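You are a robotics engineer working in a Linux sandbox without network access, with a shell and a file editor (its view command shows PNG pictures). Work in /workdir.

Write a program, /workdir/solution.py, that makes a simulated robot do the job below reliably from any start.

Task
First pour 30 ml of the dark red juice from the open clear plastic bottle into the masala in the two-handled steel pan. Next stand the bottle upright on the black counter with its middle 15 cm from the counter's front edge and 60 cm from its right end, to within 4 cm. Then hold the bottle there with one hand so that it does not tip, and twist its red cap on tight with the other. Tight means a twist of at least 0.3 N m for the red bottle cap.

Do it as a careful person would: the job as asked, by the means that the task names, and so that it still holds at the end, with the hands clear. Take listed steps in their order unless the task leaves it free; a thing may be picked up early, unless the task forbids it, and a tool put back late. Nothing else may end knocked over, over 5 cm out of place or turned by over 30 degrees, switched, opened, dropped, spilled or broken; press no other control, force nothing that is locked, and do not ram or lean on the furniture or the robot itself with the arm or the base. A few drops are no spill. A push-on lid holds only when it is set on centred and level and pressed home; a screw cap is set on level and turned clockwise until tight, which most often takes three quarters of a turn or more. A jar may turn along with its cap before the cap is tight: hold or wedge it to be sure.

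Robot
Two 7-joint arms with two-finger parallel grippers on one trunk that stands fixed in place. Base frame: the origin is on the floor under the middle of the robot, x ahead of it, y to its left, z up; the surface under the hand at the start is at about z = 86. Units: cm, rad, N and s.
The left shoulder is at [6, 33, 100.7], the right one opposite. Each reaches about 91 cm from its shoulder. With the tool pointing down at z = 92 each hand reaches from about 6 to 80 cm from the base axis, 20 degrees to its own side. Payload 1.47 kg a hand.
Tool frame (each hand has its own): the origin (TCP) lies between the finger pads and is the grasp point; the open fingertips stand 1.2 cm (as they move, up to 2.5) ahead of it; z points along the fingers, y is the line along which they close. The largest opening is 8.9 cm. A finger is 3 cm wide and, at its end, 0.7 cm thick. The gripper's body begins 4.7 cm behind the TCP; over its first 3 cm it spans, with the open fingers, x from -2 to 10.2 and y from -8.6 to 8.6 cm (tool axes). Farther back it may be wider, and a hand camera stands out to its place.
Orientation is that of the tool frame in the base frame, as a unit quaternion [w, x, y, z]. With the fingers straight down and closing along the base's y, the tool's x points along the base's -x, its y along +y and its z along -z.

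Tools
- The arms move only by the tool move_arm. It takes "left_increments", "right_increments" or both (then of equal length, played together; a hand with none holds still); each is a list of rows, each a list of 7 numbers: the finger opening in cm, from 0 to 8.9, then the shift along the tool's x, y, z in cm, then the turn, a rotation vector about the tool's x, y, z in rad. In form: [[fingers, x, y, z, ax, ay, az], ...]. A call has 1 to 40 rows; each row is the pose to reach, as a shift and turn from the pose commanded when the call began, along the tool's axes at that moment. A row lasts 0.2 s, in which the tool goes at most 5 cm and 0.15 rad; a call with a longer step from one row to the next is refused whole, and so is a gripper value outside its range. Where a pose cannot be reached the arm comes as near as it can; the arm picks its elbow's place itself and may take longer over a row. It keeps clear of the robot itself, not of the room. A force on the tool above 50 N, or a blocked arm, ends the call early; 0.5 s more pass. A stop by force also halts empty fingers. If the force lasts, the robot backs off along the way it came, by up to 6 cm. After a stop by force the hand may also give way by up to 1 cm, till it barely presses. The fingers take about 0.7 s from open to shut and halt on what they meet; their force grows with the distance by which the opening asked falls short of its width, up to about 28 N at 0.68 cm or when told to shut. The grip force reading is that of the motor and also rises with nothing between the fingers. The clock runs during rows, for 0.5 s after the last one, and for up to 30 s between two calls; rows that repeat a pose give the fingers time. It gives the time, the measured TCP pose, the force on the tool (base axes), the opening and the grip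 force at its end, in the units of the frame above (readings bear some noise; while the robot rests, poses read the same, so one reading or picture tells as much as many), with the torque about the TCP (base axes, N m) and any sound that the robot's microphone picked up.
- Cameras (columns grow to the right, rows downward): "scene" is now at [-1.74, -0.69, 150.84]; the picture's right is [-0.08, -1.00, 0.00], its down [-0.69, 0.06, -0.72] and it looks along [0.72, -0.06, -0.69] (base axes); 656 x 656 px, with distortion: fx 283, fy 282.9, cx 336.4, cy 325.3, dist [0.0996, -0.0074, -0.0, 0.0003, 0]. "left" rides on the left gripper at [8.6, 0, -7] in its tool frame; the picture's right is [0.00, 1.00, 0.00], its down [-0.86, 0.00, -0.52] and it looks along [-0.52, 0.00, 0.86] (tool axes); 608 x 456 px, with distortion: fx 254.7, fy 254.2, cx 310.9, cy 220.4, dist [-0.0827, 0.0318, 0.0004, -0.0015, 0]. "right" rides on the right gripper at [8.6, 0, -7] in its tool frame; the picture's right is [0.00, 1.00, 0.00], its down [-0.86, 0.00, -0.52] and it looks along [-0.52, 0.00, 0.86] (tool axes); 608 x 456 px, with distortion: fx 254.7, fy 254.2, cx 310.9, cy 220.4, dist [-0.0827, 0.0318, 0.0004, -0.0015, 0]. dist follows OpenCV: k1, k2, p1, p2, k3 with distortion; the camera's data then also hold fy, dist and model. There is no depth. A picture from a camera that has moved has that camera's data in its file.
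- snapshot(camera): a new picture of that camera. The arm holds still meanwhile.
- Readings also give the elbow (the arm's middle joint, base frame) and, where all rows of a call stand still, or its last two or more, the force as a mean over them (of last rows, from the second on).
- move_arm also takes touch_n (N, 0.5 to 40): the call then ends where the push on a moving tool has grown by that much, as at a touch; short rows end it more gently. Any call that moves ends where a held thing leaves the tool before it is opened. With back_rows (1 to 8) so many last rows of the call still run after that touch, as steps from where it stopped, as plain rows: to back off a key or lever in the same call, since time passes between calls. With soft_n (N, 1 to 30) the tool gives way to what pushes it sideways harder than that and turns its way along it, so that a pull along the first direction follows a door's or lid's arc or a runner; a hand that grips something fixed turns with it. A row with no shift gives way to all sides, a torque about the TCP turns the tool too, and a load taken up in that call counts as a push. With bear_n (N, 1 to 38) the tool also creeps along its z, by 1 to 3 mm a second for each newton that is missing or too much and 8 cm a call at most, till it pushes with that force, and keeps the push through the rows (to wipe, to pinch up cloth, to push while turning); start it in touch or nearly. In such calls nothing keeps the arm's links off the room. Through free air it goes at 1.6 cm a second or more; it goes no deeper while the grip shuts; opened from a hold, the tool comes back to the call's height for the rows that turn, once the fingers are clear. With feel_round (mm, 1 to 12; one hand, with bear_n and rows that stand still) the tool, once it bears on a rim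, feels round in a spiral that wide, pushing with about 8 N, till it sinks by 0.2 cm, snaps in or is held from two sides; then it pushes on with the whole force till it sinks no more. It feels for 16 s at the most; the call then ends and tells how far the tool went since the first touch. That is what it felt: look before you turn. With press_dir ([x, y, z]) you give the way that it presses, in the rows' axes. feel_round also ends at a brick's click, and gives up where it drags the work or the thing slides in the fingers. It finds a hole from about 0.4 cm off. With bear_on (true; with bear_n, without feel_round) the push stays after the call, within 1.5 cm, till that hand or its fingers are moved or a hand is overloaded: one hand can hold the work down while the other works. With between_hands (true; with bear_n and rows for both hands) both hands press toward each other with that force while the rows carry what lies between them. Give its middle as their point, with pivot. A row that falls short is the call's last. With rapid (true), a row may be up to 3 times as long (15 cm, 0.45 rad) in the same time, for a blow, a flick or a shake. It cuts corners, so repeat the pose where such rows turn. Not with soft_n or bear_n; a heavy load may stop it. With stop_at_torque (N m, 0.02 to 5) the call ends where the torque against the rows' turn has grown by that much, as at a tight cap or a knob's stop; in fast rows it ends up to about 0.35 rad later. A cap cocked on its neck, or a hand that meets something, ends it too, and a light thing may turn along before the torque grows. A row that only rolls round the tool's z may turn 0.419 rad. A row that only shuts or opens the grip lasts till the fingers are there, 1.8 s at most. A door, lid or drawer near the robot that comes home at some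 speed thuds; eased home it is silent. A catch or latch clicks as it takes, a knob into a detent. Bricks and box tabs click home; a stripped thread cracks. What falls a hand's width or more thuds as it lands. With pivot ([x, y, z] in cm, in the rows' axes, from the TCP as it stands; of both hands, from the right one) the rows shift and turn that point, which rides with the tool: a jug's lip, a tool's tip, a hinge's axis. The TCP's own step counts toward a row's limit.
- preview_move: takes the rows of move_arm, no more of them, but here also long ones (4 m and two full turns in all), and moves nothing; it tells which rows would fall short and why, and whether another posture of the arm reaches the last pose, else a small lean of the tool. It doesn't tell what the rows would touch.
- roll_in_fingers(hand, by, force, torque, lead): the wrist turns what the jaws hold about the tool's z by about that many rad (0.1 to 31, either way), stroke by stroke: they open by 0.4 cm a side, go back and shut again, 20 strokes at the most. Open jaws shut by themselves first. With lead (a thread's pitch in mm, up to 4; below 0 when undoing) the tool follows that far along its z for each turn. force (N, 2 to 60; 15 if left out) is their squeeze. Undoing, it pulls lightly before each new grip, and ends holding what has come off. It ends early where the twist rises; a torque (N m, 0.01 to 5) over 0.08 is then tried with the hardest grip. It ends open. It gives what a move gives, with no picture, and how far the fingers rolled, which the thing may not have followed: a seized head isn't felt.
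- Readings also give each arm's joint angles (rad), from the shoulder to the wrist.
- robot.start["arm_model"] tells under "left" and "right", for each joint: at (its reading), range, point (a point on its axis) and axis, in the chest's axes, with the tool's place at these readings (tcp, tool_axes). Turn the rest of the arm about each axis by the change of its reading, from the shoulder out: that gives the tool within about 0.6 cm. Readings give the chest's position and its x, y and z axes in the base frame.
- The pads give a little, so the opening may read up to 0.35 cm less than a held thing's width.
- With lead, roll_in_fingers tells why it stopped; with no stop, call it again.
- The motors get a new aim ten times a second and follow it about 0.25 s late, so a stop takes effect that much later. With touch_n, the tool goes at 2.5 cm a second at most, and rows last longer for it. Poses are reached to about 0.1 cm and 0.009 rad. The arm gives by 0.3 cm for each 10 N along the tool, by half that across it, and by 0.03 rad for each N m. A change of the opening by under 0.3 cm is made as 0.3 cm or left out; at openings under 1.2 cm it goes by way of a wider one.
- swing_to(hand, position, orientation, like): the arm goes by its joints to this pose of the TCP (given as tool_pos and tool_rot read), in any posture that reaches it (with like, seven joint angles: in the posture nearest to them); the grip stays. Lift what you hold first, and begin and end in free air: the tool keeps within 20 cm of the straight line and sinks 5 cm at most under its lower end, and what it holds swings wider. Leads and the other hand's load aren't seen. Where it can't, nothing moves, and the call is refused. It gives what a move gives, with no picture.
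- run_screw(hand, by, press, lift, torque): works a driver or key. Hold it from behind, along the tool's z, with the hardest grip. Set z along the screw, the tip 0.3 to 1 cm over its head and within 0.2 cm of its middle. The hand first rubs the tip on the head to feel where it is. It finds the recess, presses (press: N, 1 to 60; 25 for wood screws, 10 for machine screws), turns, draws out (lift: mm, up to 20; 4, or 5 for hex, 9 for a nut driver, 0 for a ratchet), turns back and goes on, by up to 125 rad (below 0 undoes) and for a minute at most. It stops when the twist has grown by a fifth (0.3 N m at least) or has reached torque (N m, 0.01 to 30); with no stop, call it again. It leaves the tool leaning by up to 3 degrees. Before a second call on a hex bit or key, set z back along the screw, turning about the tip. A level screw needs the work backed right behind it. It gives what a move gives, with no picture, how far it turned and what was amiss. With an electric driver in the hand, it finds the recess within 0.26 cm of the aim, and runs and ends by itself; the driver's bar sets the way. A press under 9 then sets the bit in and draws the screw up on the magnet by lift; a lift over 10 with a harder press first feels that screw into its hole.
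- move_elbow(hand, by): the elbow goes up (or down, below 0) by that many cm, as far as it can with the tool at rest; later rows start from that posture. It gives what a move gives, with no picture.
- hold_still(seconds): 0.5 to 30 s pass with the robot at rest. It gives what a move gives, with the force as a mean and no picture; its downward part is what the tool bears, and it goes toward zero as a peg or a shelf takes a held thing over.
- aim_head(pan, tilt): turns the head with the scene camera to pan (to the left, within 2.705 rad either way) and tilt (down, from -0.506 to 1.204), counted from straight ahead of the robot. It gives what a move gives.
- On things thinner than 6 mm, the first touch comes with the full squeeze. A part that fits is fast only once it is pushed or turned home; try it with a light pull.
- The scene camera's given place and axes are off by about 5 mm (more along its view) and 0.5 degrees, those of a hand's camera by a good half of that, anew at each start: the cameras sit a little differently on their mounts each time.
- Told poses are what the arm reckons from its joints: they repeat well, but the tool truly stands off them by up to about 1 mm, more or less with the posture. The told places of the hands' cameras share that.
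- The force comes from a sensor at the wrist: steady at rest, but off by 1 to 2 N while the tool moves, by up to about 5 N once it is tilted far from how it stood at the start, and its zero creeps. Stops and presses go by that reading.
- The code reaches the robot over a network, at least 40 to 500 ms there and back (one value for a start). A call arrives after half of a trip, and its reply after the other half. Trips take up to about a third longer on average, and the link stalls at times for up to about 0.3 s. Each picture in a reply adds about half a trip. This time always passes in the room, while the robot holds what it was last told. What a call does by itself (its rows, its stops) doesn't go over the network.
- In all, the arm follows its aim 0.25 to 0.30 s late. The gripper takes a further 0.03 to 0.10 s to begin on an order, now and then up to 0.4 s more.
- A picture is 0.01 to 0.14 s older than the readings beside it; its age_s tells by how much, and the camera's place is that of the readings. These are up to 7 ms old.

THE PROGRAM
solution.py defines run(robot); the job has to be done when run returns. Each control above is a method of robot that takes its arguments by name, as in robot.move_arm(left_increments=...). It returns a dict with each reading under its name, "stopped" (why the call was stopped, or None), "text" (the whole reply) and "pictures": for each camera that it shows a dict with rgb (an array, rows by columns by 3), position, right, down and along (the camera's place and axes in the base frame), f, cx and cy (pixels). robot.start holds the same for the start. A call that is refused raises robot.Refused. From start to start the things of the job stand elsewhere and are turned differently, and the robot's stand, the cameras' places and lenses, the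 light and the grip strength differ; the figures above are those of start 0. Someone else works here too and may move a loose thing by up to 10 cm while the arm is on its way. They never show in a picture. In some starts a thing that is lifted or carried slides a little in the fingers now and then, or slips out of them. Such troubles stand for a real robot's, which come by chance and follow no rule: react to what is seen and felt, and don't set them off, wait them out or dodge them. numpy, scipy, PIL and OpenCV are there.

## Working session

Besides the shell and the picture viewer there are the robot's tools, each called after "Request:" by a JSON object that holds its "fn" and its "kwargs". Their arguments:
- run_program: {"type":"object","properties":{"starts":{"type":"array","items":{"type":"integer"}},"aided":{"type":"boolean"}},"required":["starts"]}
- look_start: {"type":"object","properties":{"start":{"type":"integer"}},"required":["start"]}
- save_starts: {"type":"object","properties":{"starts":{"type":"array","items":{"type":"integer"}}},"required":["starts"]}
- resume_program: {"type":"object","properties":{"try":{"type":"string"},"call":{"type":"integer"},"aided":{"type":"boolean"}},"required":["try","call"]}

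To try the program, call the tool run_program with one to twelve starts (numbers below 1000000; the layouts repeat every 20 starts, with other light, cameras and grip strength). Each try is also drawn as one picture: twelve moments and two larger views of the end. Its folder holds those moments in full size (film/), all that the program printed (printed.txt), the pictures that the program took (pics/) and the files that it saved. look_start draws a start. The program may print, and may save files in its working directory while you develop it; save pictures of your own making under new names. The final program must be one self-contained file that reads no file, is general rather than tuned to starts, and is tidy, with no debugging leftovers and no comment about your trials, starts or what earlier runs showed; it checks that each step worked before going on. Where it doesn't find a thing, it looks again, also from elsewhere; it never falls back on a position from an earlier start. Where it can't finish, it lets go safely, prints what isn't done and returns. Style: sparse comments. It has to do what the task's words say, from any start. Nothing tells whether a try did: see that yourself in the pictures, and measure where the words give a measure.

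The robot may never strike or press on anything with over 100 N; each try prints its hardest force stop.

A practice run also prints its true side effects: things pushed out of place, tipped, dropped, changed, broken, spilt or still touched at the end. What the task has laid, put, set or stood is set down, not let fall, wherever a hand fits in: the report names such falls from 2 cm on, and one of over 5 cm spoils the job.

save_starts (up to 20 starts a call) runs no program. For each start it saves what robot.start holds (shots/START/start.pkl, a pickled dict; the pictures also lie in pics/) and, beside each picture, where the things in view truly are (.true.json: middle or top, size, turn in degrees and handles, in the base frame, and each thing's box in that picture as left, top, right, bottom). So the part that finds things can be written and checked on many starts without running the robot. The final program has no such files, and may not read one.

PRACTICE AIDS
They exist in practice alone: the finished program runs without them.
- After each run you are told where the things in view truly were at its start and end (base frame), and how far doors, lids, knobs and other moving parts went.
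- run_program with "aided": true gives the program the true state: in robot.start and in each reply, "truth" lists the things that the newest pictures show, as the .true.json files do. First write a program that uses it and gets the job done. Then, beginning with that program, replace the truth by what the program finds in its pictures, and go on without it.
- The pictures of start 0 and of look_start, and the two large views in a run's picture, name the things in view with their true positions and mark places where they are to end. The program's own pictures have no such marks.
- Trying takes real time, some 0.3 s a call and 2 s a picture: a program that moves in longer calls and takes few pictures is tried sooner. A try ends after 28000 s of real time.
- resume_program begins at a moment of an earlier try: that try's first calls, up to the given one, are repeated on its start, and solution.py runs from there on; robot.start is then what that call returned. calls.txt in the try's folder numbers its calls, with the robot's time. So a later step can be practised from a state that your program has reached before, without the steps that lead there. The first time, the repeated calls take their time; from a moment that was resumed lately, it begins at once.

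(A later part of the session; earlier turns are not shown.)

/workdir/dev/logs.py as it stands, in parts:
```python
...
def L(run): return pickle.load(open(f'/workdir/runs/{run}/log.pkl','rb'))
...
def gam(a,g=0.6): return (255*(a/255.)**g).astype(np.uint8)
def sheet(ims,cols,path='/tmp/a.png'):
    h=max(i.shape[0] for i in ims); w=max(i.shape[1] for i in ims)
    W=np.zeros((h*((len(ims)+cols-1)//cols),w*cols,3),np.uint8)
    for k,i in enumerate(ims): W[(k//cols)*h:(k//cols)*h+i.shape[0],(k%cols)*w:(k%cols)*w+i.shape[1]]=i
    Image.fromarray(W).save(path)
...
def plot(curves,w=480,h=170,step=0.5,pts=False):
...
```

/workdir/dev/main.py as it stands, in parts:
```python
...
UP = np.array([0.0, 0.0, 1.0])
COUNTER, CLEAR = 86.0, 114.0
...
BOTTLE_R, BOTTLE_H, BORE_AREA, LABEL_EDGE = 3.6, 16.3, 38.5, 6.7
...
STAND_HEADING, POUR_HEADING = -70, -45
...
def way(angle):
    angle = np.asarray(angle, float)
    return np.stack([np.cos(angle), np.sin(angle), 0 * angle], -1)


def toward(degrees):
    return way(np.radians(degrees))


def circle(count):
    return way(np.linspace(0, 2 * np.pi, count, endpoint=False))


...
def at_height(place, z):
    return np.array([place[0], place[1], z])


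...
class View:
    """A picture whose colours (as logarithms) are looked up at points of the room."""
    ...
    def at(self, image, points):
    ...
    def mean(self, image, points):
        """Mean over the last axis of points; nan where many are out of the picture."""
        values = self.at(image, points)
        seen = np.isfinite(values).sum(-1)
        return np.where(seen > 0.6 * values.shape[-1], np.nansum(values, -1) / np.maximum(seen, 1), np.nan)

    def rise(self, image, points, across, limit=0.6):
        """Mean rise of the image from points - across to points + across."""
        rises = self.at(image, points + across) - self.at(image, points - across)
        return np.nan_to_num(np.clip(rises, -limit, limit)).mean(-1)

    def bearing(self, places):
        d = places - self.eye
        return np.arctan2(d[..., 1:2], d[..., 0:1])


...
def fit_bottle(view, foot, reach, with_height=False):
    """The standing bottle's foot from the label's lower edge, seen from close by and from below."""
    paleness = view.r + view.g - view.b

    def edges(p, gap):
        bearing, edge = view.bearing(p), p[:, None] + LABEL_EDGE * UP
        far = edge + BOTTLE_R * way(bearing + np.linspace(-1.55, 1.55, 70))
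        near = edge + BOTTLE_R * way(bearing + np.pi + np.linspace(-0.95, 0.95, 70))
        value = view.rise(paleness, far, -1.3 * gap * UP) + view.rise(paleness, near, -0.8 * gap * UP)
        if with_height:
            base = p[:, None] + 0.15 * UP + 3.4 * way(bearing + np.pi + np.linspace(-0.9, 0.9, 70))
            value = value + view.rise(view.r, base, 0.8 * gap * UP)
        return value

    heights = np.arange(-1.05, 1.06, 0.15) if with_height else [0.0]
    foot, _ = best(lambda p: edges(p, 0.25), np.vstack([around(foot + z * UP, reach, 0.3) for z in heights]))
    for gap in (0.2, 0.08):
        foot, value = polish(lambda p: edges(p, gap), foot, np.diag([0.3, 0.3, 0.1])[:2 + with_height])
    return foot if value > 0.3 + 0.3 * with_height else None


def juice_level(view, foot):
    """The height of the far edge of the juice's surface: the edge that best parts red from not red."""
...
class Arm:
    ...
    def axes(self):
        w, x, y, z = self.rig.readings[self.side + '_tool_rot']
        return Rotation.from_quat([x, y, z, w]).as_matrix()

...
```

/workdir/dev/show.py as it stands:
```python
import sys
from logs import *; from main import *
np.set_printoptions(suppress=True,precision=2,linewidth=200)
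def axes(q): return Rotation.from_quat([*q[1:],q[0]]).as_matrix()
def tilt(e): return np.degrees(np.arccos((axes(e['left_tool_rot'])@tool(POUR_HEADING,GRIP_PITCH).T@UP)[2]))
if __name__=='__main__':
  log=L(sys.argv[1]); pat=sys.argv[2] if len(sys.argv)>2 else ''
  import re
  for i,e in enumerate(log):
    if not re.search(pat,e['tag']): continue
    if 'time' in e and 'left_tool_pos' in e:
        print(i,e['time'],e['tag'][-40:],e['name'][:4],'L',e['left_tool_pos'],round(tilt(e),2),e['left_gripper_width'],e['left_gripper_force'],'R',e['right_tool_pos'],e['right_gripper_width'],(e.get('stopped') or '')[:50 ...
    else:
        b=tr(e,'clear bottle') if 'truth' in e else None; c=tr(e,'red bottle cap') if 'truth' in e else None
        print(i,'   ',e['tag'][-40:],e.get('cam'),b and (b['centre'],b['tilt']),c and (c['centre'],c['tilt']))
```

Request:
{"fn": "run_program", "kwargs": {"starts": [12,14,15,17,19,20], "aided": true}}

```text
start 12: the program ran to its end; ended at 200 s after 103 calls; force stops 0; side effects: none; picture: runs/011_start12/film.png
truly, at the start (base frame, cm): clear bottle middle [38.3, 14.6, 94.1], turned -149.0 degrees; kadai pan middle [77.4, 21.0, 90.8], turned -90.0 degrees; granite counter top [48.0, 20.0, 86.0], turned -90.0 degrees; red bottle cap middle [48.0, -17.0, 86.9], turned -90.0 degrees; cumin cup middle [66.3, 0.0, 88.5], turned -90.0 degrees; garam masala cup middle [68.5, -5.8, 88.5], turned -90.0 degrees
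truly, at the end (base frame, cm): clear bottle middle [48.4, -2.0, 94.1], turned -144.0 degrees; kadai pan middle [77.4, 21.0, 90.8], turned -90.0 degrees; granite counter top [48.0, 20.0, 86.0], turned -90.0 degrees; red bottle cap middle [48.4, -2.0, 101.8], turned -50.0 degrees; cumin cup middle [66.3, 0.0, 88.5], turned -90.0 degrees; mustard cup middle [70.2, 4.9, 88.5], turned -90.0 degrees; garam masala cup middle [68.5, -5.8, 88.5], turned -90.0 degrees; chilli cup middle [72.4, -0.9, 88.5], turned -90.0 degrees; round spice box middle [72.4, -0.9, 89.0], turned -90.0 degrees; coriander cup middle [76.3, 3.9, 88.5], turned -90.0 degrees; black pepper cup middle [74.6, -6.8, 88.4], turned -90.0 degrees; spice spoon middle [78.7, -3.1, 90.7], turned -110.0 degrees; spice box lid middle [67.6, -25.1, 87.4], turned -90.0 degrees; cucumber middle [66.6, -43.7, 87.7], turned -83.0 degrees; turmeric cup middle [78.5, -1.9, 88.5], turned -90.0 degrees
35.0 ml poured (tilt 102.68 for 102.73, level 1.42 to 0.52)
turned 6.07 True [ 48.58049016  -2.20972145 102.10615705] [ 48.41512771  -2.02342967 101.75724846]

start 14: the program ran to its end; ended at 203 s after 105 calls; force stops 0; side effects: none; picture: runs/011_start14/film.png
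truly, at the start (base frame, cm): clear bottle middle [32.8, 3.3, 94.1], turned 12.0 degrees; kadai pan middle [67.4, 16.0, 90.8], turned -90.0 degrees; granite counter top [38.0, 15.0, 86.0], turned -90.0 degrees; red bottle cap middle [38.0, -22.0, 86.9], turned -90.0 degrees; garam masala cup middle [58.5, -10.8, 88.5], turned -90.0 degrees; cumin cup middle [56.3, -4.9, 88.5], turned -90.0 degrees; spice box lid middle [57.6, -30.1, 87.4], turned -90.0 degrees; chilli cup middle [62.4, -5.9, 88.5], turned -90.0 degrees; black pepper cup middle [64.6, -11.7, 88.4], turned -90.0 degrees; round spice box middle [62.4, -5.9, 89.0], turned -90.0 degrees; mustard cup middle [60.2, -0.1, 88.5], turned -90.0 degrees
truly, at the end (base frame, cm): clear bottle middle [39.1, -6.6, 94.1], turned 34.0 degrees; kadai pan middle [67.4, 16.0, 90.8], turned -90.0 degrees; granite counter top [38.0, 15.0, 86.0], turned -90.0 degrees; red bottle cap middle [39.1, -6.6, 101.8], turned -46.0 degrees; cumin cup middle [56.3, -4.9, 88.5], turned -90.0 degrees; mustard cup middle [60.2, -0.1, 88.5], turned -90.0 degrees; spice box lid middle [57.6, -30.1, 87.4], turned -90.0 degrees; garam masala cup middle [58.5, -10.8, 88.5], turned -90.0 degrees; chilli cup middle [62.4, -5.9, 88.5], turned -90.0 degrees; round spice box middle [62.4, -5.9, 89.0], turned -90.0 degrees; cucumber middle [56.6, -48.7, 87.7], turned -83.0 degrees; coriander cup middle [66.3, -1.1, 88.5], turned -90.0 degrees; black pepper cup middle [64.6, -11.7, 88.4], turned -90.0 degrees; spice spoon middle [68.7, -8.1, 90.7], turned -110.0 degrees; turmeric cup middle [68.5, -6.9, 88.5], turned -90.0 degrees; yellow bottle cap middle [82.3, -27.0, 105.7], turned -15.0 degrees
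28.9 ml poured (tilt 102.27 for 102.47, level 1.45 to 0.70)
turned 6.09 True [ 39.2211733   -6.57491386 102.04697437] [ 39.02080772  -6.57839094 101.71263359]

start 15: the program ran to its end; ended at 172 s after 101 calls; force stops 0; side effects: none; picture: runs/011_start15/film.png
truly, at the start (base frame, cm): clear bottle middle [49.4, 6.4, 94.1], turned -32.0 degrees; kadai pan middle [72.4, 16.0, 90.8], turned -90.0 degrees; granite counter top [43.0, 15.0, 86.0], turned -90.0 degrees; red bottle cap middle [43.0, -22.0, 86.9], turned -90.0 degrees; cumin cup middle [61.3, -4.9, 88.5], turned -90.0 degrees
truly, at the end (base frame, cm): clear bottle middle [43.7, -6.9, 94.1], turned -54.0 degrees; kadai pan middle [72.4, 16.0, 90.8], turned -90.0 degrees; granite counter top [43.0, 15.0, 86.0], turned -90.0 degrees; red bottle cap middle [43.7, -6.9, 101.8], turned -46.0 degrees; cumin cup middle [61.3, -4.9, 88.5], turned -90.0 degrees; mustard cup middle [65.2, -0.1, 88.5], turned -90.0 degrees; garam masala cup middle [63.5, -10.8, 88.5], turned -90.0 degrees; chilli cup middle [67.4, -5.9, 88.5], turned -90.0 degrees; round spice box middle [67.4, -5.9, 89.0], turned -90.0 degrees; spice box lid middle [62.6, -30.1, 87.4], turned -90.0 degrees; coriander cup middle [71.3, -1.1, 88.5], turned -90.0 degrees; black pepper cup middle [69.6, -11.7, 88.4], turned -90.0 degrees; cucumber middle [61.6, -48.7, 87.7], turned -83.0 degrees; spice spoon middle [73.7, -8.1, 90.7], turned -110.0 degrees; turmeric cup middle [73.5, -6.9, 88.5], turned -90.0 degrees
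29.5 ml poured (tilt 101.49 for 101.50, level 1.55 to 0.79)
turned 6.07 True [ 43.89069213  -7.21071841 102.11395012] [ 43.78507163  -6.99506692 101.82526039]

start 17: the program ran to its end; ended at 233 s after 124 calls; force stops 0; side effects: none; picture: runs/011_start17/film.png
truly, at the start (base frame, cm): clear bottle middle [32.7, -5.7, 94.1], turned 9.0 degrees; kadai pan middle [72.4, 21.0, 90.8], turned -90.0 degrees; granite counter top [43.0, 20.0, 86.0], turned -90.0 degrees; red bottle cap middle [43.0, -17.0, 86.9], turned -90.0 degrees; spice box lid middle [62.6, -25.1, 87.4], turned -90.0 degrees
truly, at the end (base frame, cm): clear bottle middle [44.3, -2.5, 94.1], turned 35.0 degrees; kadai pan middle [72.4, 21.0, 90.8], turned -90.0 degrees; granite counter top [43.0, 20.0, 86.0], turned -90.0 degrees; red bottle cap middle [44.3, -2.5, 101.8], turned -44.0 degrees; cumin cup middle [61.3, 0.0, 88.5], turned -90.0 degrees; mustard cup middle [65.2, 4.9, 88.5], turned -90.0 degrees; garam masala cup middle [63.5, -5.8, 88.5], turned -90.0 degrees; chilli cup middle [67.4, -0.9, 88.5], turned -90.0 degrees; round spice box middle [67.4, -0.9, 89.0], turned -90.0 degrees; spice box lid middle [62.6, -25.1, 87.4], turned -90.0 degrees; cucumber middle [61.6, -43.7, 87.7], turned -83.0 degrees; coriander cup middle [71.3, 3.9, 88.5], turned -90.0 degrees; black pepper cup middle [69.6, -6.7, 88.4], turned -90.0 degrees; spice spoon middle [73.7, -3.1, 90.7], turned -110.0 degrees; turmeric cup middle [73.5, -1.9, 88.5], turned -90.0 degrees
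28.3 ml poured (tilt 99.68 for 99.74, level 1.75 to 1.01)
29.5 ml poured (tilt 99.70 for 99.78, level 1.75 to 0.98)
turned 6.49 True [ 44.10039922  -2.52978454 102.11509666] [ 44.40802065  -2.5038677  101.71869025]

start 19: the program ran to its end; ended at 176 s after 104 calls; force stops 0; side effects: none; picture: runs/011_start19/film.png
truly, at the start (base frame, cm): clear bottle middle [35.7, -6.0, 94.1], turned 41.0 degrees; kadai pan middle [72.4, 21.0, 90.8], turned -90.0 degrees; granite counter top [43.0, 20.0, 86.0], turned -90.0 degrees; red bottle cap middle [43.0, -17.0, 86.9], turned -90.0 degrees; cumin cup middle [61.3, 0.0, 88.5], turned -90.0 degrees; garam masala cup middle [63.5, -5.8, 88.5], turned -90.0 degrees; spice box lid middle [62.6, -25.1, 87.4], turned -90.0 degrees; mustard cup middle [65.2, 4.9, 88.5], turned -90.0 degrees; chilli cup middle [67.4, -0.9, 88.5], turned -90.0 degrees; black pepper cup middle [69.6, -6.7, 88.4], turned -90.0 degrees; round spice box middle [67.4, -0.9, 89.0], turned -90.0 degrees
truly, at the end (base frame, cm): clear bottle middle [44.5, -1.8, 94.1], turned 65.0 degrees; kadai pan middle [72.4, 21.0, 90.8], turned -90.0 degrees; granite counter top [43.0, 20.0, 86.0], turned -90.0 degrees; red bottle cap middle [44.5, -1.8, 101.8], turned -42.0 degrees; cumin cup middle [61.3, 0.0, 88.5], turned -90.0 degrees; mustard cup middle [65.2, 4.9, 88.5], turned -90.0 degrees; garam masala cup middle [63.5, -5.8, 88.5], turned -90.0 degrees; chilli cup middle [67.4, -0.9, 88.5], turned -90.0 degrees; round spice box middle [67.4, -0.9, 89.0], turned -90.0 degrees; spice box lid middle [62.6, -25.1, 87.4], turned -90.0 degrees; cucumber middle [61.6, -43.7, 87.7], turned -83.0 degrees; coriander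 cup middle [71.3, 3.9, 88.5], turned -90.0 degrees; black pepper cup middle [69.6, -6.7, 88.4], turned -90.0 degrees; spice spoon middle [73.7, -3.1, 90.7], turned -110.0 degrees; turmeric cup middle [73.5, -1.9, 88.5], turned -90.0 degrees
29.6 ml poured (tilt 100.72 for 100.69, level 1.64 to 0.87)
turned 6.09 True [ 44.37426006  -1.59702579 102.16495063] [ 44.44503474  -1.876051   101.80170222]

start 20: the program ran to its end; ended at 182 s after 104 calls; force stops 0; side effects: none; picture: runs/011_start20/film.png
truly, at the start (base frame, cm): clear bottle middle [36.8, 10.9, 94.1], turned -131.0 degrees; kadai pan middle [72.4, 21.0, 90.8], turned -90.0 degrees; granite counter top [43.0, 20.0, 86.0], turned -90.0 degrees; red bottle cap middle [43.0, -17.0, 86.9], turned -90.0 degrees; garam masala cup middle [63.5, -5.8, 88.5], turned -90.0 degrees; cumin cup middle [61.3, 0.0, 88.5], turned -90.0 degrees; spice box lid middle [62.6, -25.1, 87.4], turned -90.0 degrees; chilli cup middle [67.4, -0.9, 88.5], turned -90.0 degrees; round spice box middle [67.4, -0.9, 89.0], turned -90.0 degrees; black pepper cup middle [69.6, -6.7, 88.4], turned -90.0 degrees; mustard cup middle [65.2, 4.9, 88.5], turned -90.0 degrees
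truly, at the end (base frame, cm): clear bottle middle [43.6, -1.3, 94.1], turned -116.0 degrees; kadai pan middle [72.4, 21.0, 90.8], turned -90.0 degrees; granite counter top [43.0, 20.0, 86.0], turned -90.0 degrees; red bottle cap middle [43.6, -1.3, 101.8], turned -45.0 degrees; cumin cup middle [61.3, 0.0, 88.5], turned -90.0 degrees; mustard cup middle [65.2, 4.9, 88.5], turned -90.0 degrees; garam masala cup middle [63.5, -5.8, 88.5], turned -90.0 degrees; chilli cup middle [67.4, -0.9, 88.5], turned -90.0 degrees; round spice box middle [67.4, -0.9, 89.0], turned -90.0 degrees; spice box lid middle [62.6, -25.1, 87.4], turned -90.0 degrees; cucumber middle [61.6, -43.7, 87.7], turned -83.0 degrees; coriander cup middle [71.3, 3.9, 88.5], turned -90.0 degrees; black pepper cup middle [69.6, -6.7, 88.4], turned -90.0 degrees; spice spoon middle [73.7, -3.1, 90.7], turned -110.0 degrees; turmeric cup middle [73.5, -1.9, 88.5], turned -90.0 degrees
29.6 ml poured (tilt 102.14 for 102.02, level 1.50 to 0.72)
turned 6.13 True [ 43.64573195  -1.11614327 102.1435288 ] [ 43.56312123  -1.29245939 101.77421889]
```

```bash
cd /workdir/dev; python show.py 011_start12 'gauge|pour' | cut -c1-200 | head -60
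```

```text
20 30.3 gauge/stand_bottle/move move L [48.25, 11.2, 98.69] 0.11 6.19 13.4 R [41.95, -31.98, 119.91] 8.88 
21 33.6 gauge/stand_bottle/move move L [48.21, 11.17, 94.79] 0.17 6.19 13.4 R [41.94, -31.97, 119.91] 8.88 stopped in row 12 (left hand): the force on the to
24 37.9 gauge/stand_bottle/move move L [48.23, 11.18, 94.68] 0.44 8.88 0.1 R [41.95, -31.97, 119.91] 8.88 
25 40.2 pour/gauge/wait hold L [48.22, 11.18, 94.66] 0.26 8.88 0.1 R [41.94, -31.97, 119.91] 8.88 
26     pour/gauge left ([48.3, 10.8, 94.1], 0) ([48.0, -17.0, 86.9], 0)
27 43.2 pour/gauge/wait hold L [48.22, 11.18, 94.66] 0.39 8.88 0.0 R [41.94, -31.97, 119.91] 8.88 
28     pour/gauge left ([48.3, 10.8, 94.1], 0) ([48.0, -17.0, 86.9], 0)
34 52.7 pour_at/bring_over_pan/move move L [74.47, 20.77, 109.98] 0.19 6.16 12.8 R [41.94, -31.96, 119.91] 8.88 
36 57.0 pour/pour_at/move move L [70.26, 16.41, 105.26] 92.88 6.16 13.7 R [41.94, -31.96, 119.91] 8.88 
37 58.7 pour/pour_at/move move L [70.52, 16.73, 106.59] 101.41 6.16 13.9 R [41.95, -31.96, 119.91] 8.88 
38 59.8 pour/pour_at/move move L [70.56, 16.7, 106.58] 102.8 6.16 13.1 R [41.94, -31.96, 119.91] 8.88 
39 68.6 pour/pour_at/wait hold L [70.55, 16.7, 106.58] 102.68 6.16 13.1 R [41.94, -31.97, 119.91] 8.88 
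40 72.5 pour/pour_at/move move L [74.59, 20.77, 109.91] 0.2 6.16 12.6 R [41.94, -31.97, 119.91] 8.88 
41 75.4 gauge/stand_bottle/move move L [48.15, 11.09, 98.66] 0.2 6.16 12.8 R [41.95, -31.96, 119.91] 8.88 
42 78.6 gauge/stand_bottle/move move L [48.21, 11.11, 94.82] 0.13 6.16 13.1 R [41.94, -31.97, 119.91] 8.88 stopped in row 12 (left hand): the force on the to
45 83.2 gauge/stand_bottle/move move L [48.2, 11.2, 94.71] 0.13 8.88 0.1 R [41.94, -31.97, 119.91] 8.88 
46 85.5 pour/gauge/wait hold L [48.2, 11.19, 94.72] 0.13 8.88 0.0 R [41.94, -31.97, 119.92] 8.88 
47     pour/gauge left ([48.2, 10.8, 94.1], 0) ([48.0, -17.0, 86.9], 0)
48 88.4 pour/gauge/wait hold L [48.2, 11.19, 94.72] 0.13 8.88 0.1 R [41.94, -31.97, 119.91] 8.88 
49     pour/gauge left ([48.2, 10.8, 94.1], 0) ([48.0, -17.0, 86.9], 0)
```

```bash
cd /workdir/dev; cat > g1.py <<'E'
import sys
from logs import *; from main import *
def prof(view,foot):
    heights = np.arange(0.0, 3.2, 0.01)
    far = foot + 3.5 * way(view.bearing(foot) + np.linspace(-0.9, 0.9, 90))
    cast = np.nanmedian(view.at(view.r - view.g, far + np.linspace(3.5, 6, 20)[:, None, None] * UP))
    red = np.nan_to_num(view.at(np.exp(view.r - cast) - np.exp(view.g), far + heights[:, None, None] * UP))
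    strips = red.reshape(len(heights), 9, 10).mean(2)
    return heights,np.median(strips,1)
def gauges(run):
    log=L(run); z=None; out=[]
    for i,e in enumerate(log):
        if 'left_tool_pos' in e: last=e
        if e['tag'].endswith('gauge') and 'pic' in e:
            v=View(e['pic']); exp=at_height(np.array(last['left_tool_pos'])+1.1*toward(STAND_HEADING), z or COUNTER)
            f=fit_bottle(v,exp,2.1,with_height=z is None)
            if z is None: z=f[2]; f=fit_bottle(v,at_height(exp,z),2.1)
            out.append((e,v,f))
    return out
if __name__=='__main__':
    ims=[]
    for run in sys.argv[1:]:
        G=gauges(run); 
        for e,v,f in (G[0],G[-1]):
            ims.append(cv2.resize(gam(e['pic']['rgb'])[200:456,150:470],None,fx=1.5,fy=1.5))
        ims.append(plot([prof(v,f) for e,v,f in G],480,384))
        print(run,[(np.round(f,2),round(juice_level(v,f),2)) for e,v,f in G])
    sheet(ims,3)
E
python g1.py 011_start12 011_start14 011_start20
```

```text
011_start12 [(array([48.52, 10.53, 86.43]), np.float64(1.43)), (array([48.51, 10.54, 86.43]), np.float64(1.42)), (array([48.43, 10.5 , 86.43]), np.float64(0.52)), (array([48.43, 10.51, 86.43]), np.float64(0.51))]
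011_start14 [(array([39.3 ,  6.05, 86.23]), np.float64(1.44)), (array([39.3 ,  6.05, 86.23]), np.float64(1.46)), (array([39.1 ,  6.65, 86.23]), np.float64(0.7)), (array([39.11,  6.64, 86.23]), np.float64(0.7))]
011_start20 [(array([43.66, 11.32, 86.16]), np.float64(1.49)), (array([43.65, 11.32, 86.16]), np.float64(1.5)), (array([43.4 , 11.9 , 86.16]), np.float64(0.73)), (array([43.41, 11.89, 86.16]), np.float64(0.72))]
```

View /tmp/a.png

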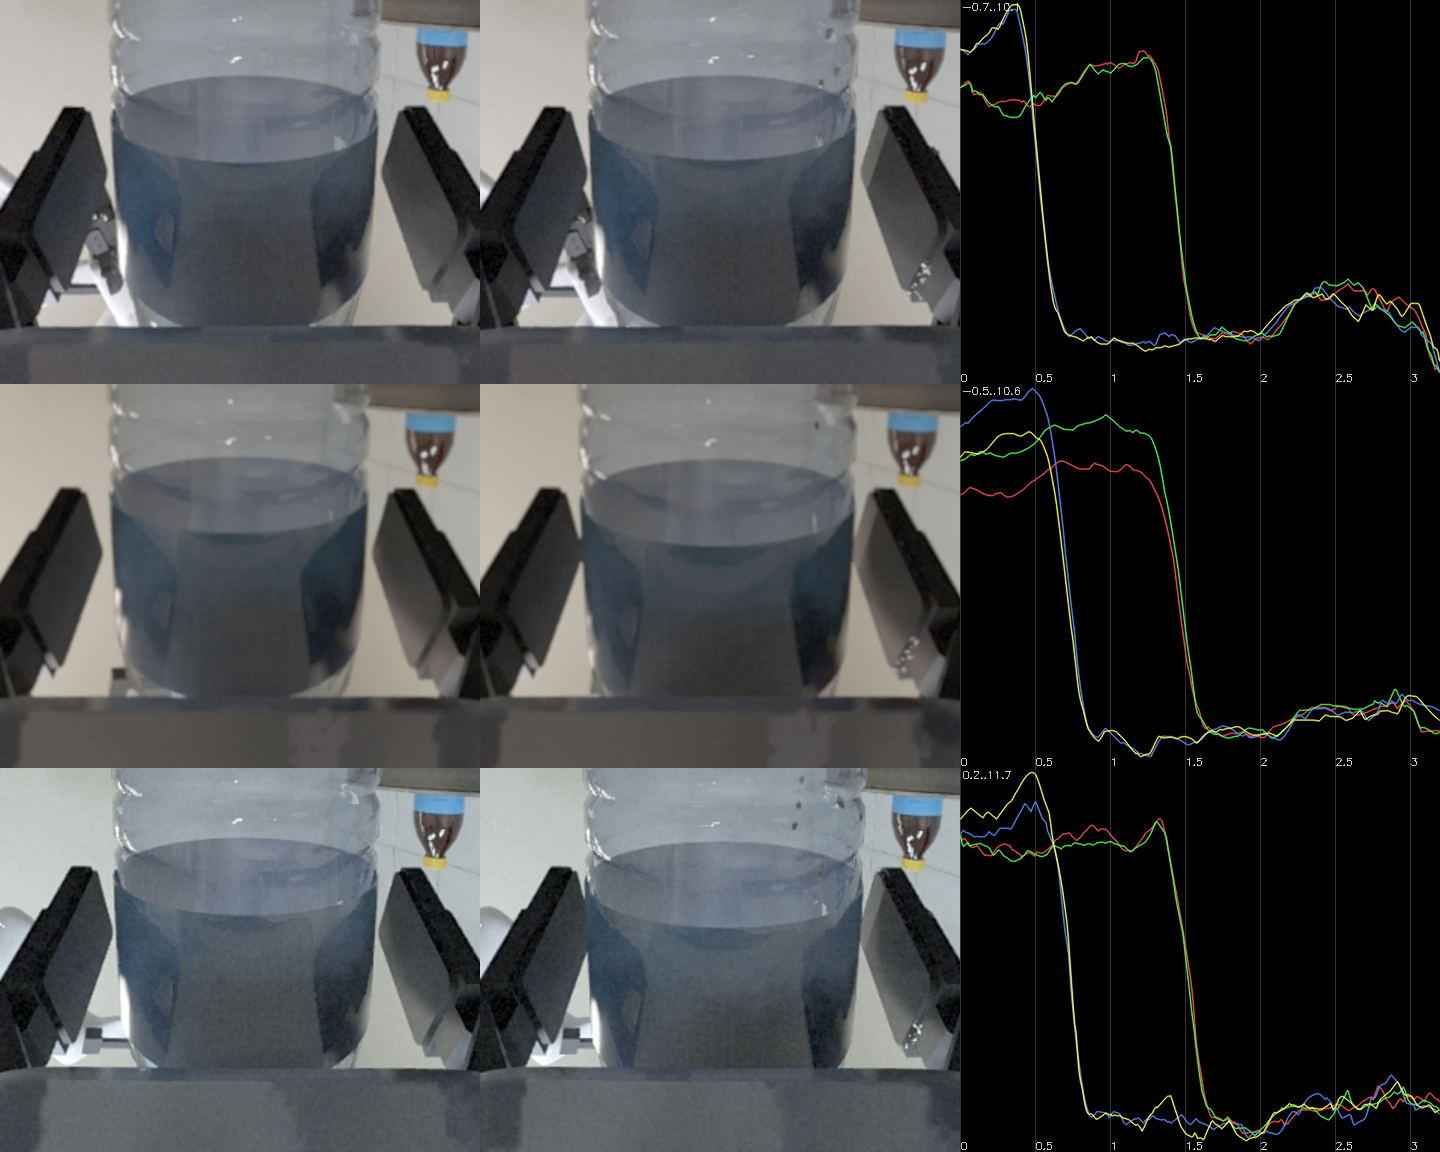

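```bash
cd /workdir/dev; cat > g2.py <<'E'
import sys
from g1 import *
def proj(v,points):
    p=v.picture; d=(points-v.eye)@v.axes.T; x,y=d[...,0]/d[...,2],d[...,1]/d[...,2]
    k1,k2,p1,p2,k3=p['dist']; r2=x*x+y*y; g=1+r2*(k1+r2*(k2+r2*k3))
    return np.stack([p['f']*(x*g+2*p1*x*y+p2*(r2+2*x*x))+p['cx'],p['fy']*(y*g+p1*(r2+2*y*y)+2*p2*x*y)+p['cy']],-1)
if __name__=='__main__':
  ims=[]
  for run in sys.argv[1:]:
    G=gauges(run)
    for e,v,f in (G[0],G[-1]):
        S=2.5; im=cv2.resize(gam(e['pic']['rgb'],0.5)[70:330,180:440],None,fx=S,fy=S,interpolation=cv2.INTER_CUBIC)
        for z,r in ((LABEL_EDGE,3.6),(0.15,3.4),(juice_level(v,f),3.5)):
            for q in proj(v,f+z*UP+r*circle(36)): cv2.circle(im,tuple(((q-[180,70]+.5)*S-.5).round().astype(int)),1,(255,255,0),-1)
        ims.append(im)
    print(run,tr(G[0][0],'clear bottle')['centre'],G[0][2].round(2),G[0][1].eye)
  sheet(ims,2)
E
python g2.py 011_start12 011_start20
```

```text
011_start12 [48.3, 10.8, 94.1] [48.52 10.53 86.43] [44.83 20.51 89.73]
011_start20 [43.3, 11.8, 94.1] [43.66 11.32 86.16] [39.93 21.32 89.83]
```

View /tmp/a.png

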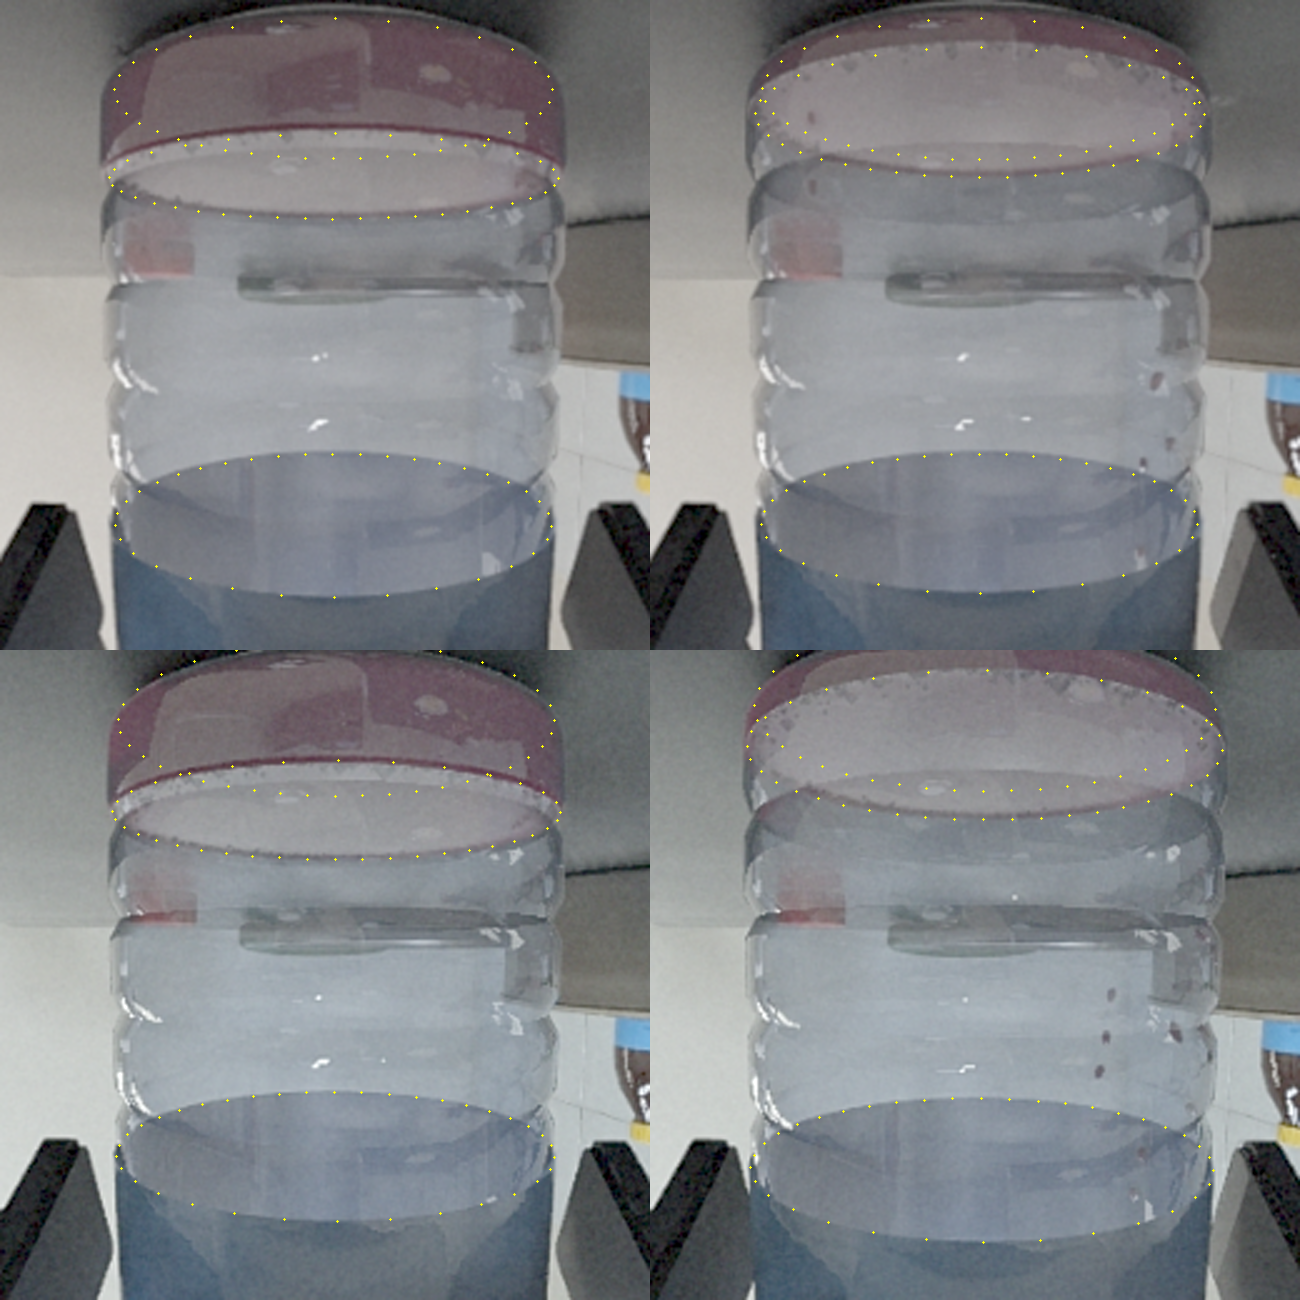

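```bash
cd /workdir/dev; cat > g3.py <<'E'
import sys
from g2 import *
RUNS=['008_start3','008_start8','008_start11']+[f'011_start{i}' for i in (12,14,15,17,19,20)]
if __name__=='__main__':
  ims=[]
  for run in RUNS:
    G=gauges(run); e,v,f=G[0]
    hs=np.arange(-0.6,1.0,0.01)
    base=f+3.4*way(v.bearing(f)+np.pi+np.linspace(-0.9,0.9,70))+hs[:,None,None]*UP
    r=v.at(v.r,base).mean(1); pk=v.at(v.r-v.g,base).mean(1); red=v.at(v.redness,base).mean(1)
    n=lambda a:(a-a.min())/(a.max()-a.min())
    c=proj(v,f+3.4*way(v.bearing(f)[0]+np.pi)).astype(int)
    ims.append(cv2.resize(gam(e['pic']['rgb'],0.5)[max(c[1]-20,0):c[1]+45,c[0]-110:c[0]+110],None,fx=2.2,fy=2.2,interpolation=cv2.INTER_CUBIC))
    ims.append(plot([(hs,n(r)),(hs,n(pk)),(hs,n(red))],480,143,0.2))
    print(run,f.round(2),tr(e,'clear bottle')['centre'])
  sheet(ims,2)
E
python g3.py
```

```text
Traceback (most recent call last):
  File "/workdir/dev/g3.py", line 7, in <module>
    G=gauges(run); e,v,f=G[0]
                         ~^^^
IndexError: list index out of range
```

View /tmp/a.png

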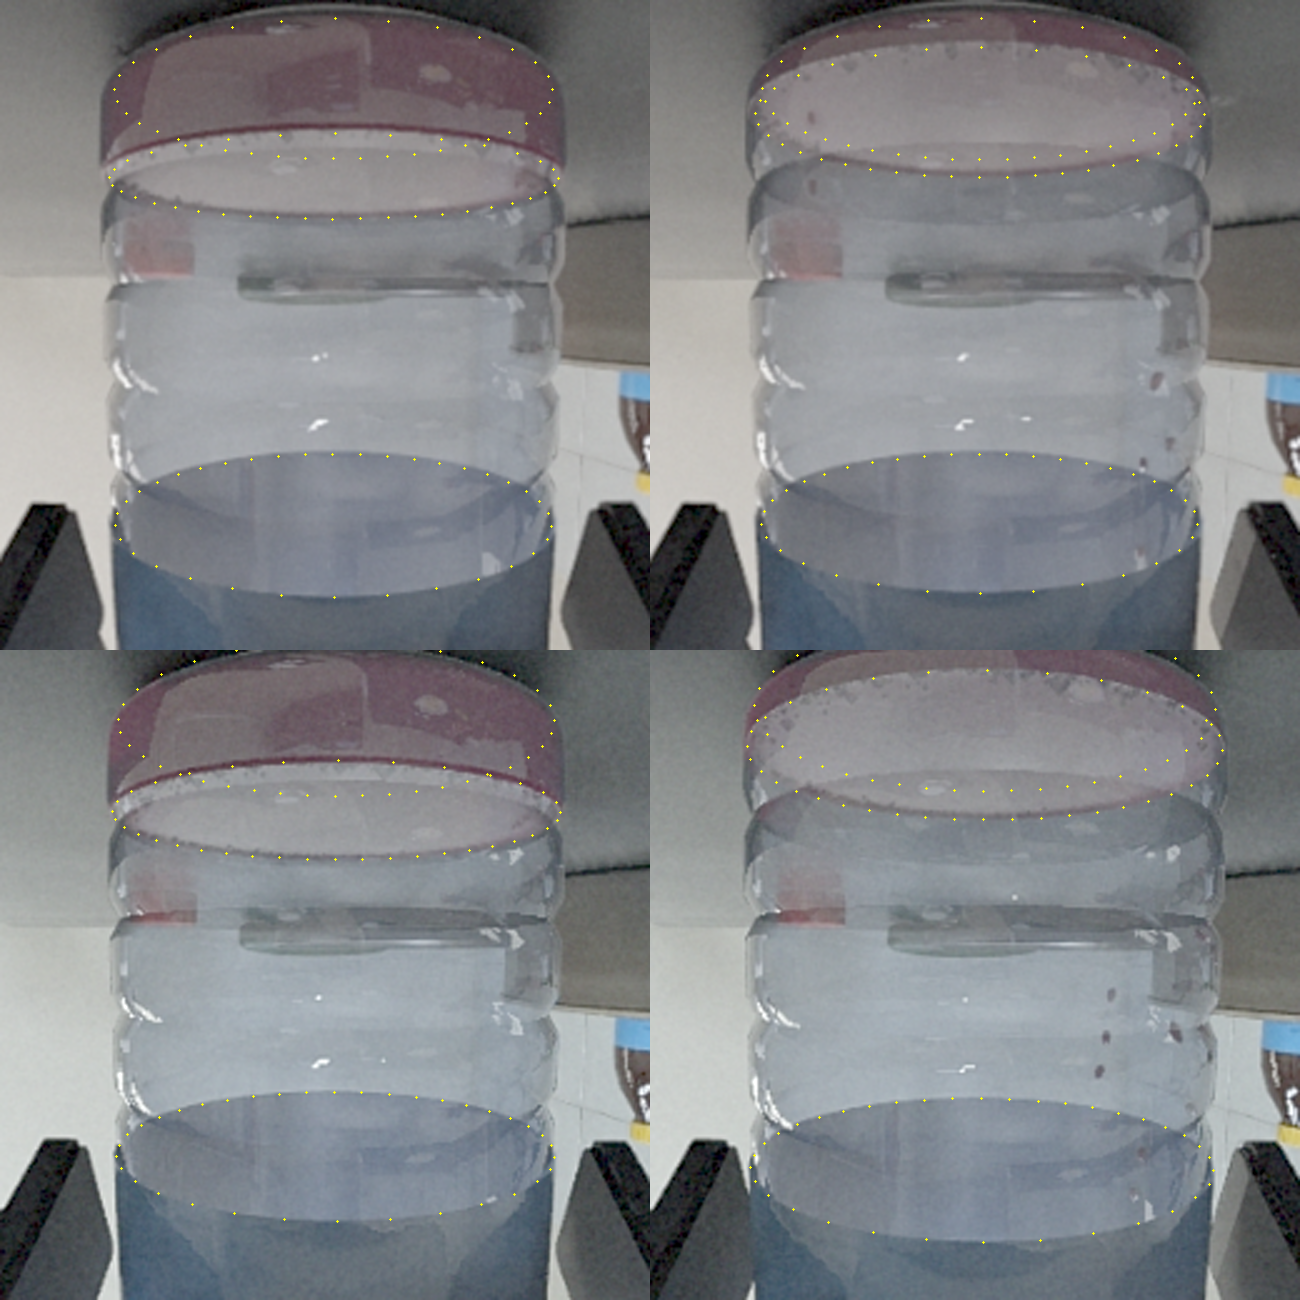

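```bash
cd /workdir/dev; python - <<'E'
from logs import *
print([(i,e['tag']) for i,e in enumerate(L('008_start3')) if e.get('cam')=='left'])
E
sed -i "s/if e\['tag'\].endswith('gauge') and 'pic' in e:/if ('gauge' in e['tag'] or 'level' in e['tag']) and e.get('cam')=='left' and not any(k in e['tag'] for k in ('grasp','approach','lift','stand')):/" g1.py; python g3.py
```

```text
[(9, 'lift_bottle/grasp_bottle/approach_bottle'), (11, 'lift_bottle/grasp_bottle/approach_bottle'), (13, 'lift_bottle/grasp_bottle/approach_bottle'), (15, 'lift_bottle/grasp_bottle/approach_bottle'), (25, 'pour/read_level'), (27, 'pour/read_level'), (28, 'pour_once/lift_bottle/grasp_bottle'), (46, 'pour/read_level'), (48, 'pour/read_level'), (49, 'pour_once/lift_bottle/grasp_bottle'), (67, 'pour/read_level'), (69, 'pour/read_level'), (86, 'move_bottle/lift_bottle/grasp_bottle'), (96, 'stand_on_goal'), (97, 'close_bottle/grasp_bottle')]
008_start3 [39.76  4.3  85.95] [39.9, 3.8, 94.1]
008_start8 [48.76 10.24 85.91] [48.5, 10.6, 94.1]
008_start11 [44.63 10.85 85.75] [44.6, 10.8, 94.1]
011_start12 [48.52 10.53 86.43] [48.3, 10.8, 94.1]
011_start14 [39.3   6.05 86.23] [39.3, 6.4, 94.1]
011_start15 [43.78  5.93 86.1 ] [43.8, 5.8, 94.1]
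011_start17 [44.2  10.87 86.11] [44.3, 10.6, 94.1]
011_start19 [44.51 11.28 85.96] [44.4, 11.2, 94.1]
011_start20 [43.66 11.32 86.16] [43.3, 11.8, 94.1]
```

View /tmp/a.png

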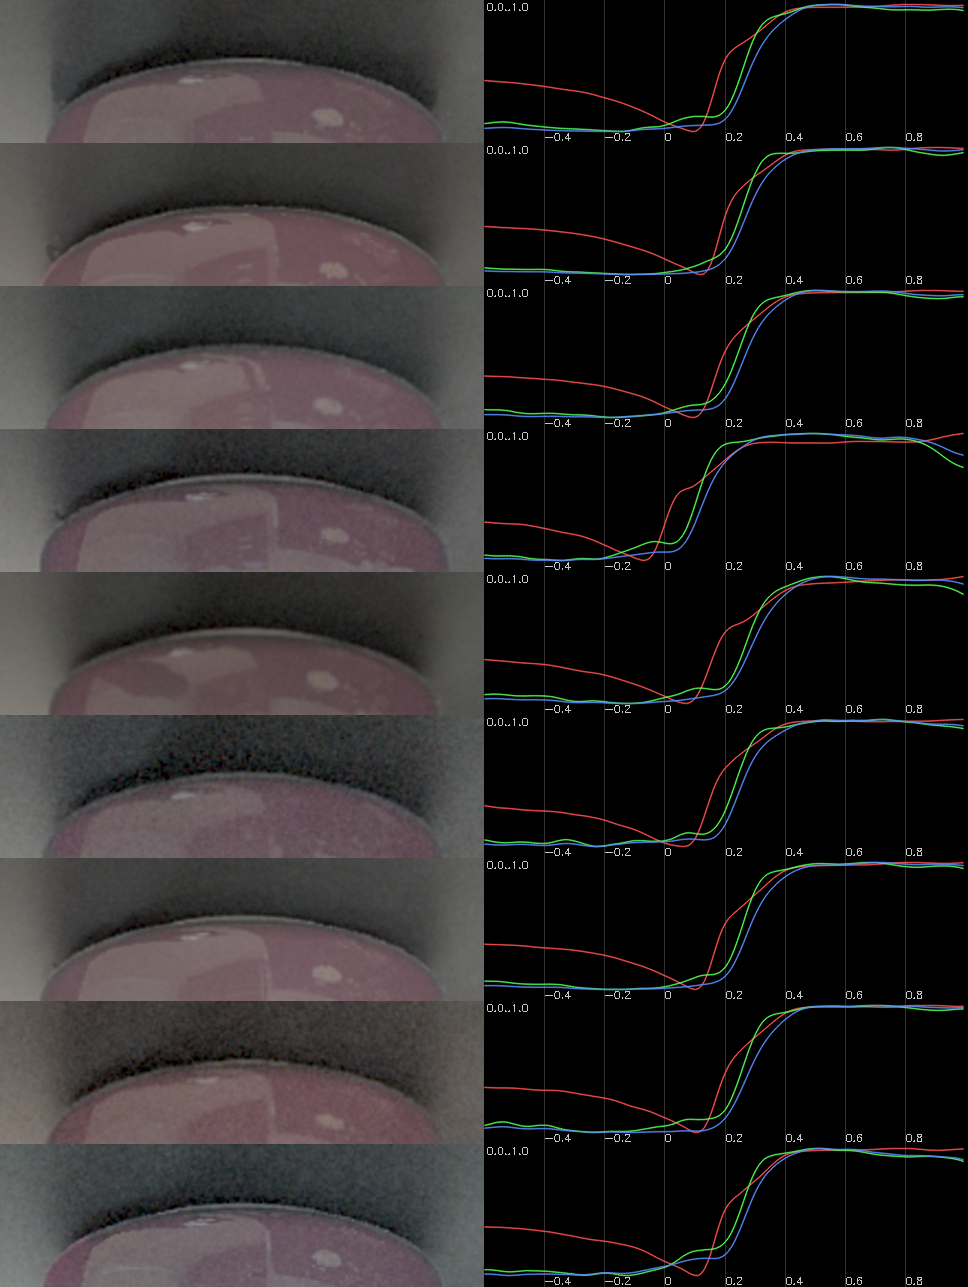

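```bash
cd /workdir/dev; python - <<'E'
s=open('main.py').read()
s=s.replace("""    paleness = view.r + view.g - view.b

    def edges(p, gap):""","""    paleness, pink = view.r + view.g - view.b, view.r - view.g

    def edges(p, gap):""")
s=s.replace("""            base = p[:, None] + 0.15 * UP + 3.4 * way(bearing + np.pi + np.linspace(-0.9, 0.9, 70))
            value = value + view.rise(view.r, base, 0.8 * gap * UP)""","""            base = p[:, None] + 0.25 * UP + 3.4 * way(bearing + np.pi + np.linspace(-0.9, 0.9, 70))
            value = value + 1.5 * view.rise(pink, base, 0.8 * gap * UP)""")
s=s.replace("    return foot if value > 0.3 + 0.3 * with_height else None","    global VAL; VAL=value\n    return foot if value > 0.3 + 0.3 * with_height else None")
open('main.py','w').write(s)
E
cat > g4.py <<'E'
from g3 import *
import main
for run in RUNS:
    log=L(run); G=gauges(run)
    print(run,G[0][2].round(2),[round(float(juice_level(v,f)),2) for e,v,f in G],end=' | ')
    ap=[e for e in log if e.get('cam')=='left' and e['tag'].endswith('approach_bottle')][-2:]+[G[0][0]]
    for e in ap:
        t=at_height(tr(e,'clear bottle')['centre'],86); f=fit_bottle(View(e['pic']),t+[0.5,-0.4,0],1.5,True)
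        print(None if f is None else (f-t).round(2),round(main.VAL,2),end=' ')
    f=fit_bottle(G[0][1],G[0][2],2.1); print(round(main.VAL,2))
E
python g4.py
```

```text
008_start3 [39.77  4.29 85.95] [1.58, 1.58, 0.88, 0.89, 0.75, 0.75] | None 0.59 [-0.09  0.61 -0.07] 1.15 [-0.14  0.49 -0.05] 1.26 0.91
008_start8 [48.76 10.24 85.91] [1.67, 1.67, 0.93, 0.93, 0.82, 0.83] | None 0.43 [ 0.27 -0.29 -0.13] 1.03 [ 0.25 -0.38 -0.09] 1.12 0.72
008_start11 [44.62 10.86 85.74] [1.58, 1.58, 0.91, 0.91, 0.83, 0.83] | None 0.59 [-0.02  0.11 -0.3 ] 1.16 [ 0.02  0.05 -0.26] 1.1 0.7
011_start12 [48.46 10.66 86.35] [1.52, 1.51, 0.62, 0.62] | [0.13 0.12 0.29] 0.69 [ 0.1  -0.09  0.28] 1.24 [ 0.16 -0.15  0.35] 1.35 0.99
011_start14 [39.3   6.03 86.24] [1.43, 1.45, 0.69, 0.68] | [-0.26 -0.31  0.24] 0.68 [-0.16 -0.39  0.24] 1.19 [ 0.   -0.38  0.24] 1.23 0.88
011_start15 [43.77  5.95 86.09] [1.56, 1.56, 0.8, 0.79] | None 0.41 [-0.01  0.21  0.1 ] 1.12 [-0.03  0.14  0.09] 1.2 0.83
011_start17 [44.2  10.87 86.11] [1.74, 1.75, 1.01, 1.01, 0.98, 0.98] | [-0.02  0.45  0.07] 0.71 [-0.05  0.25  0.12] 1.15 [-0.12  0.25  0.11] 1.32 0.94
011_start19 [44.51 11.28 85.96] [1.65, 1.63, 0.87, 0.87] | [ 0.19  0.28 -0.09] 0.63 [ 0.13  0.21 -0.12] 1.12 [ 0.11  0.06 -0.04] 1.19 0.81
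011_start20 [43.66 11.33 86.16] [1.49, 1.51, 0.73, 0.72] | [ 0.17 -0.22  0.12] 0.74 [ 0.2  -0.47  0.13] 1.21 [ 0.33 -0.5   0.16] 1.19 0.81
```

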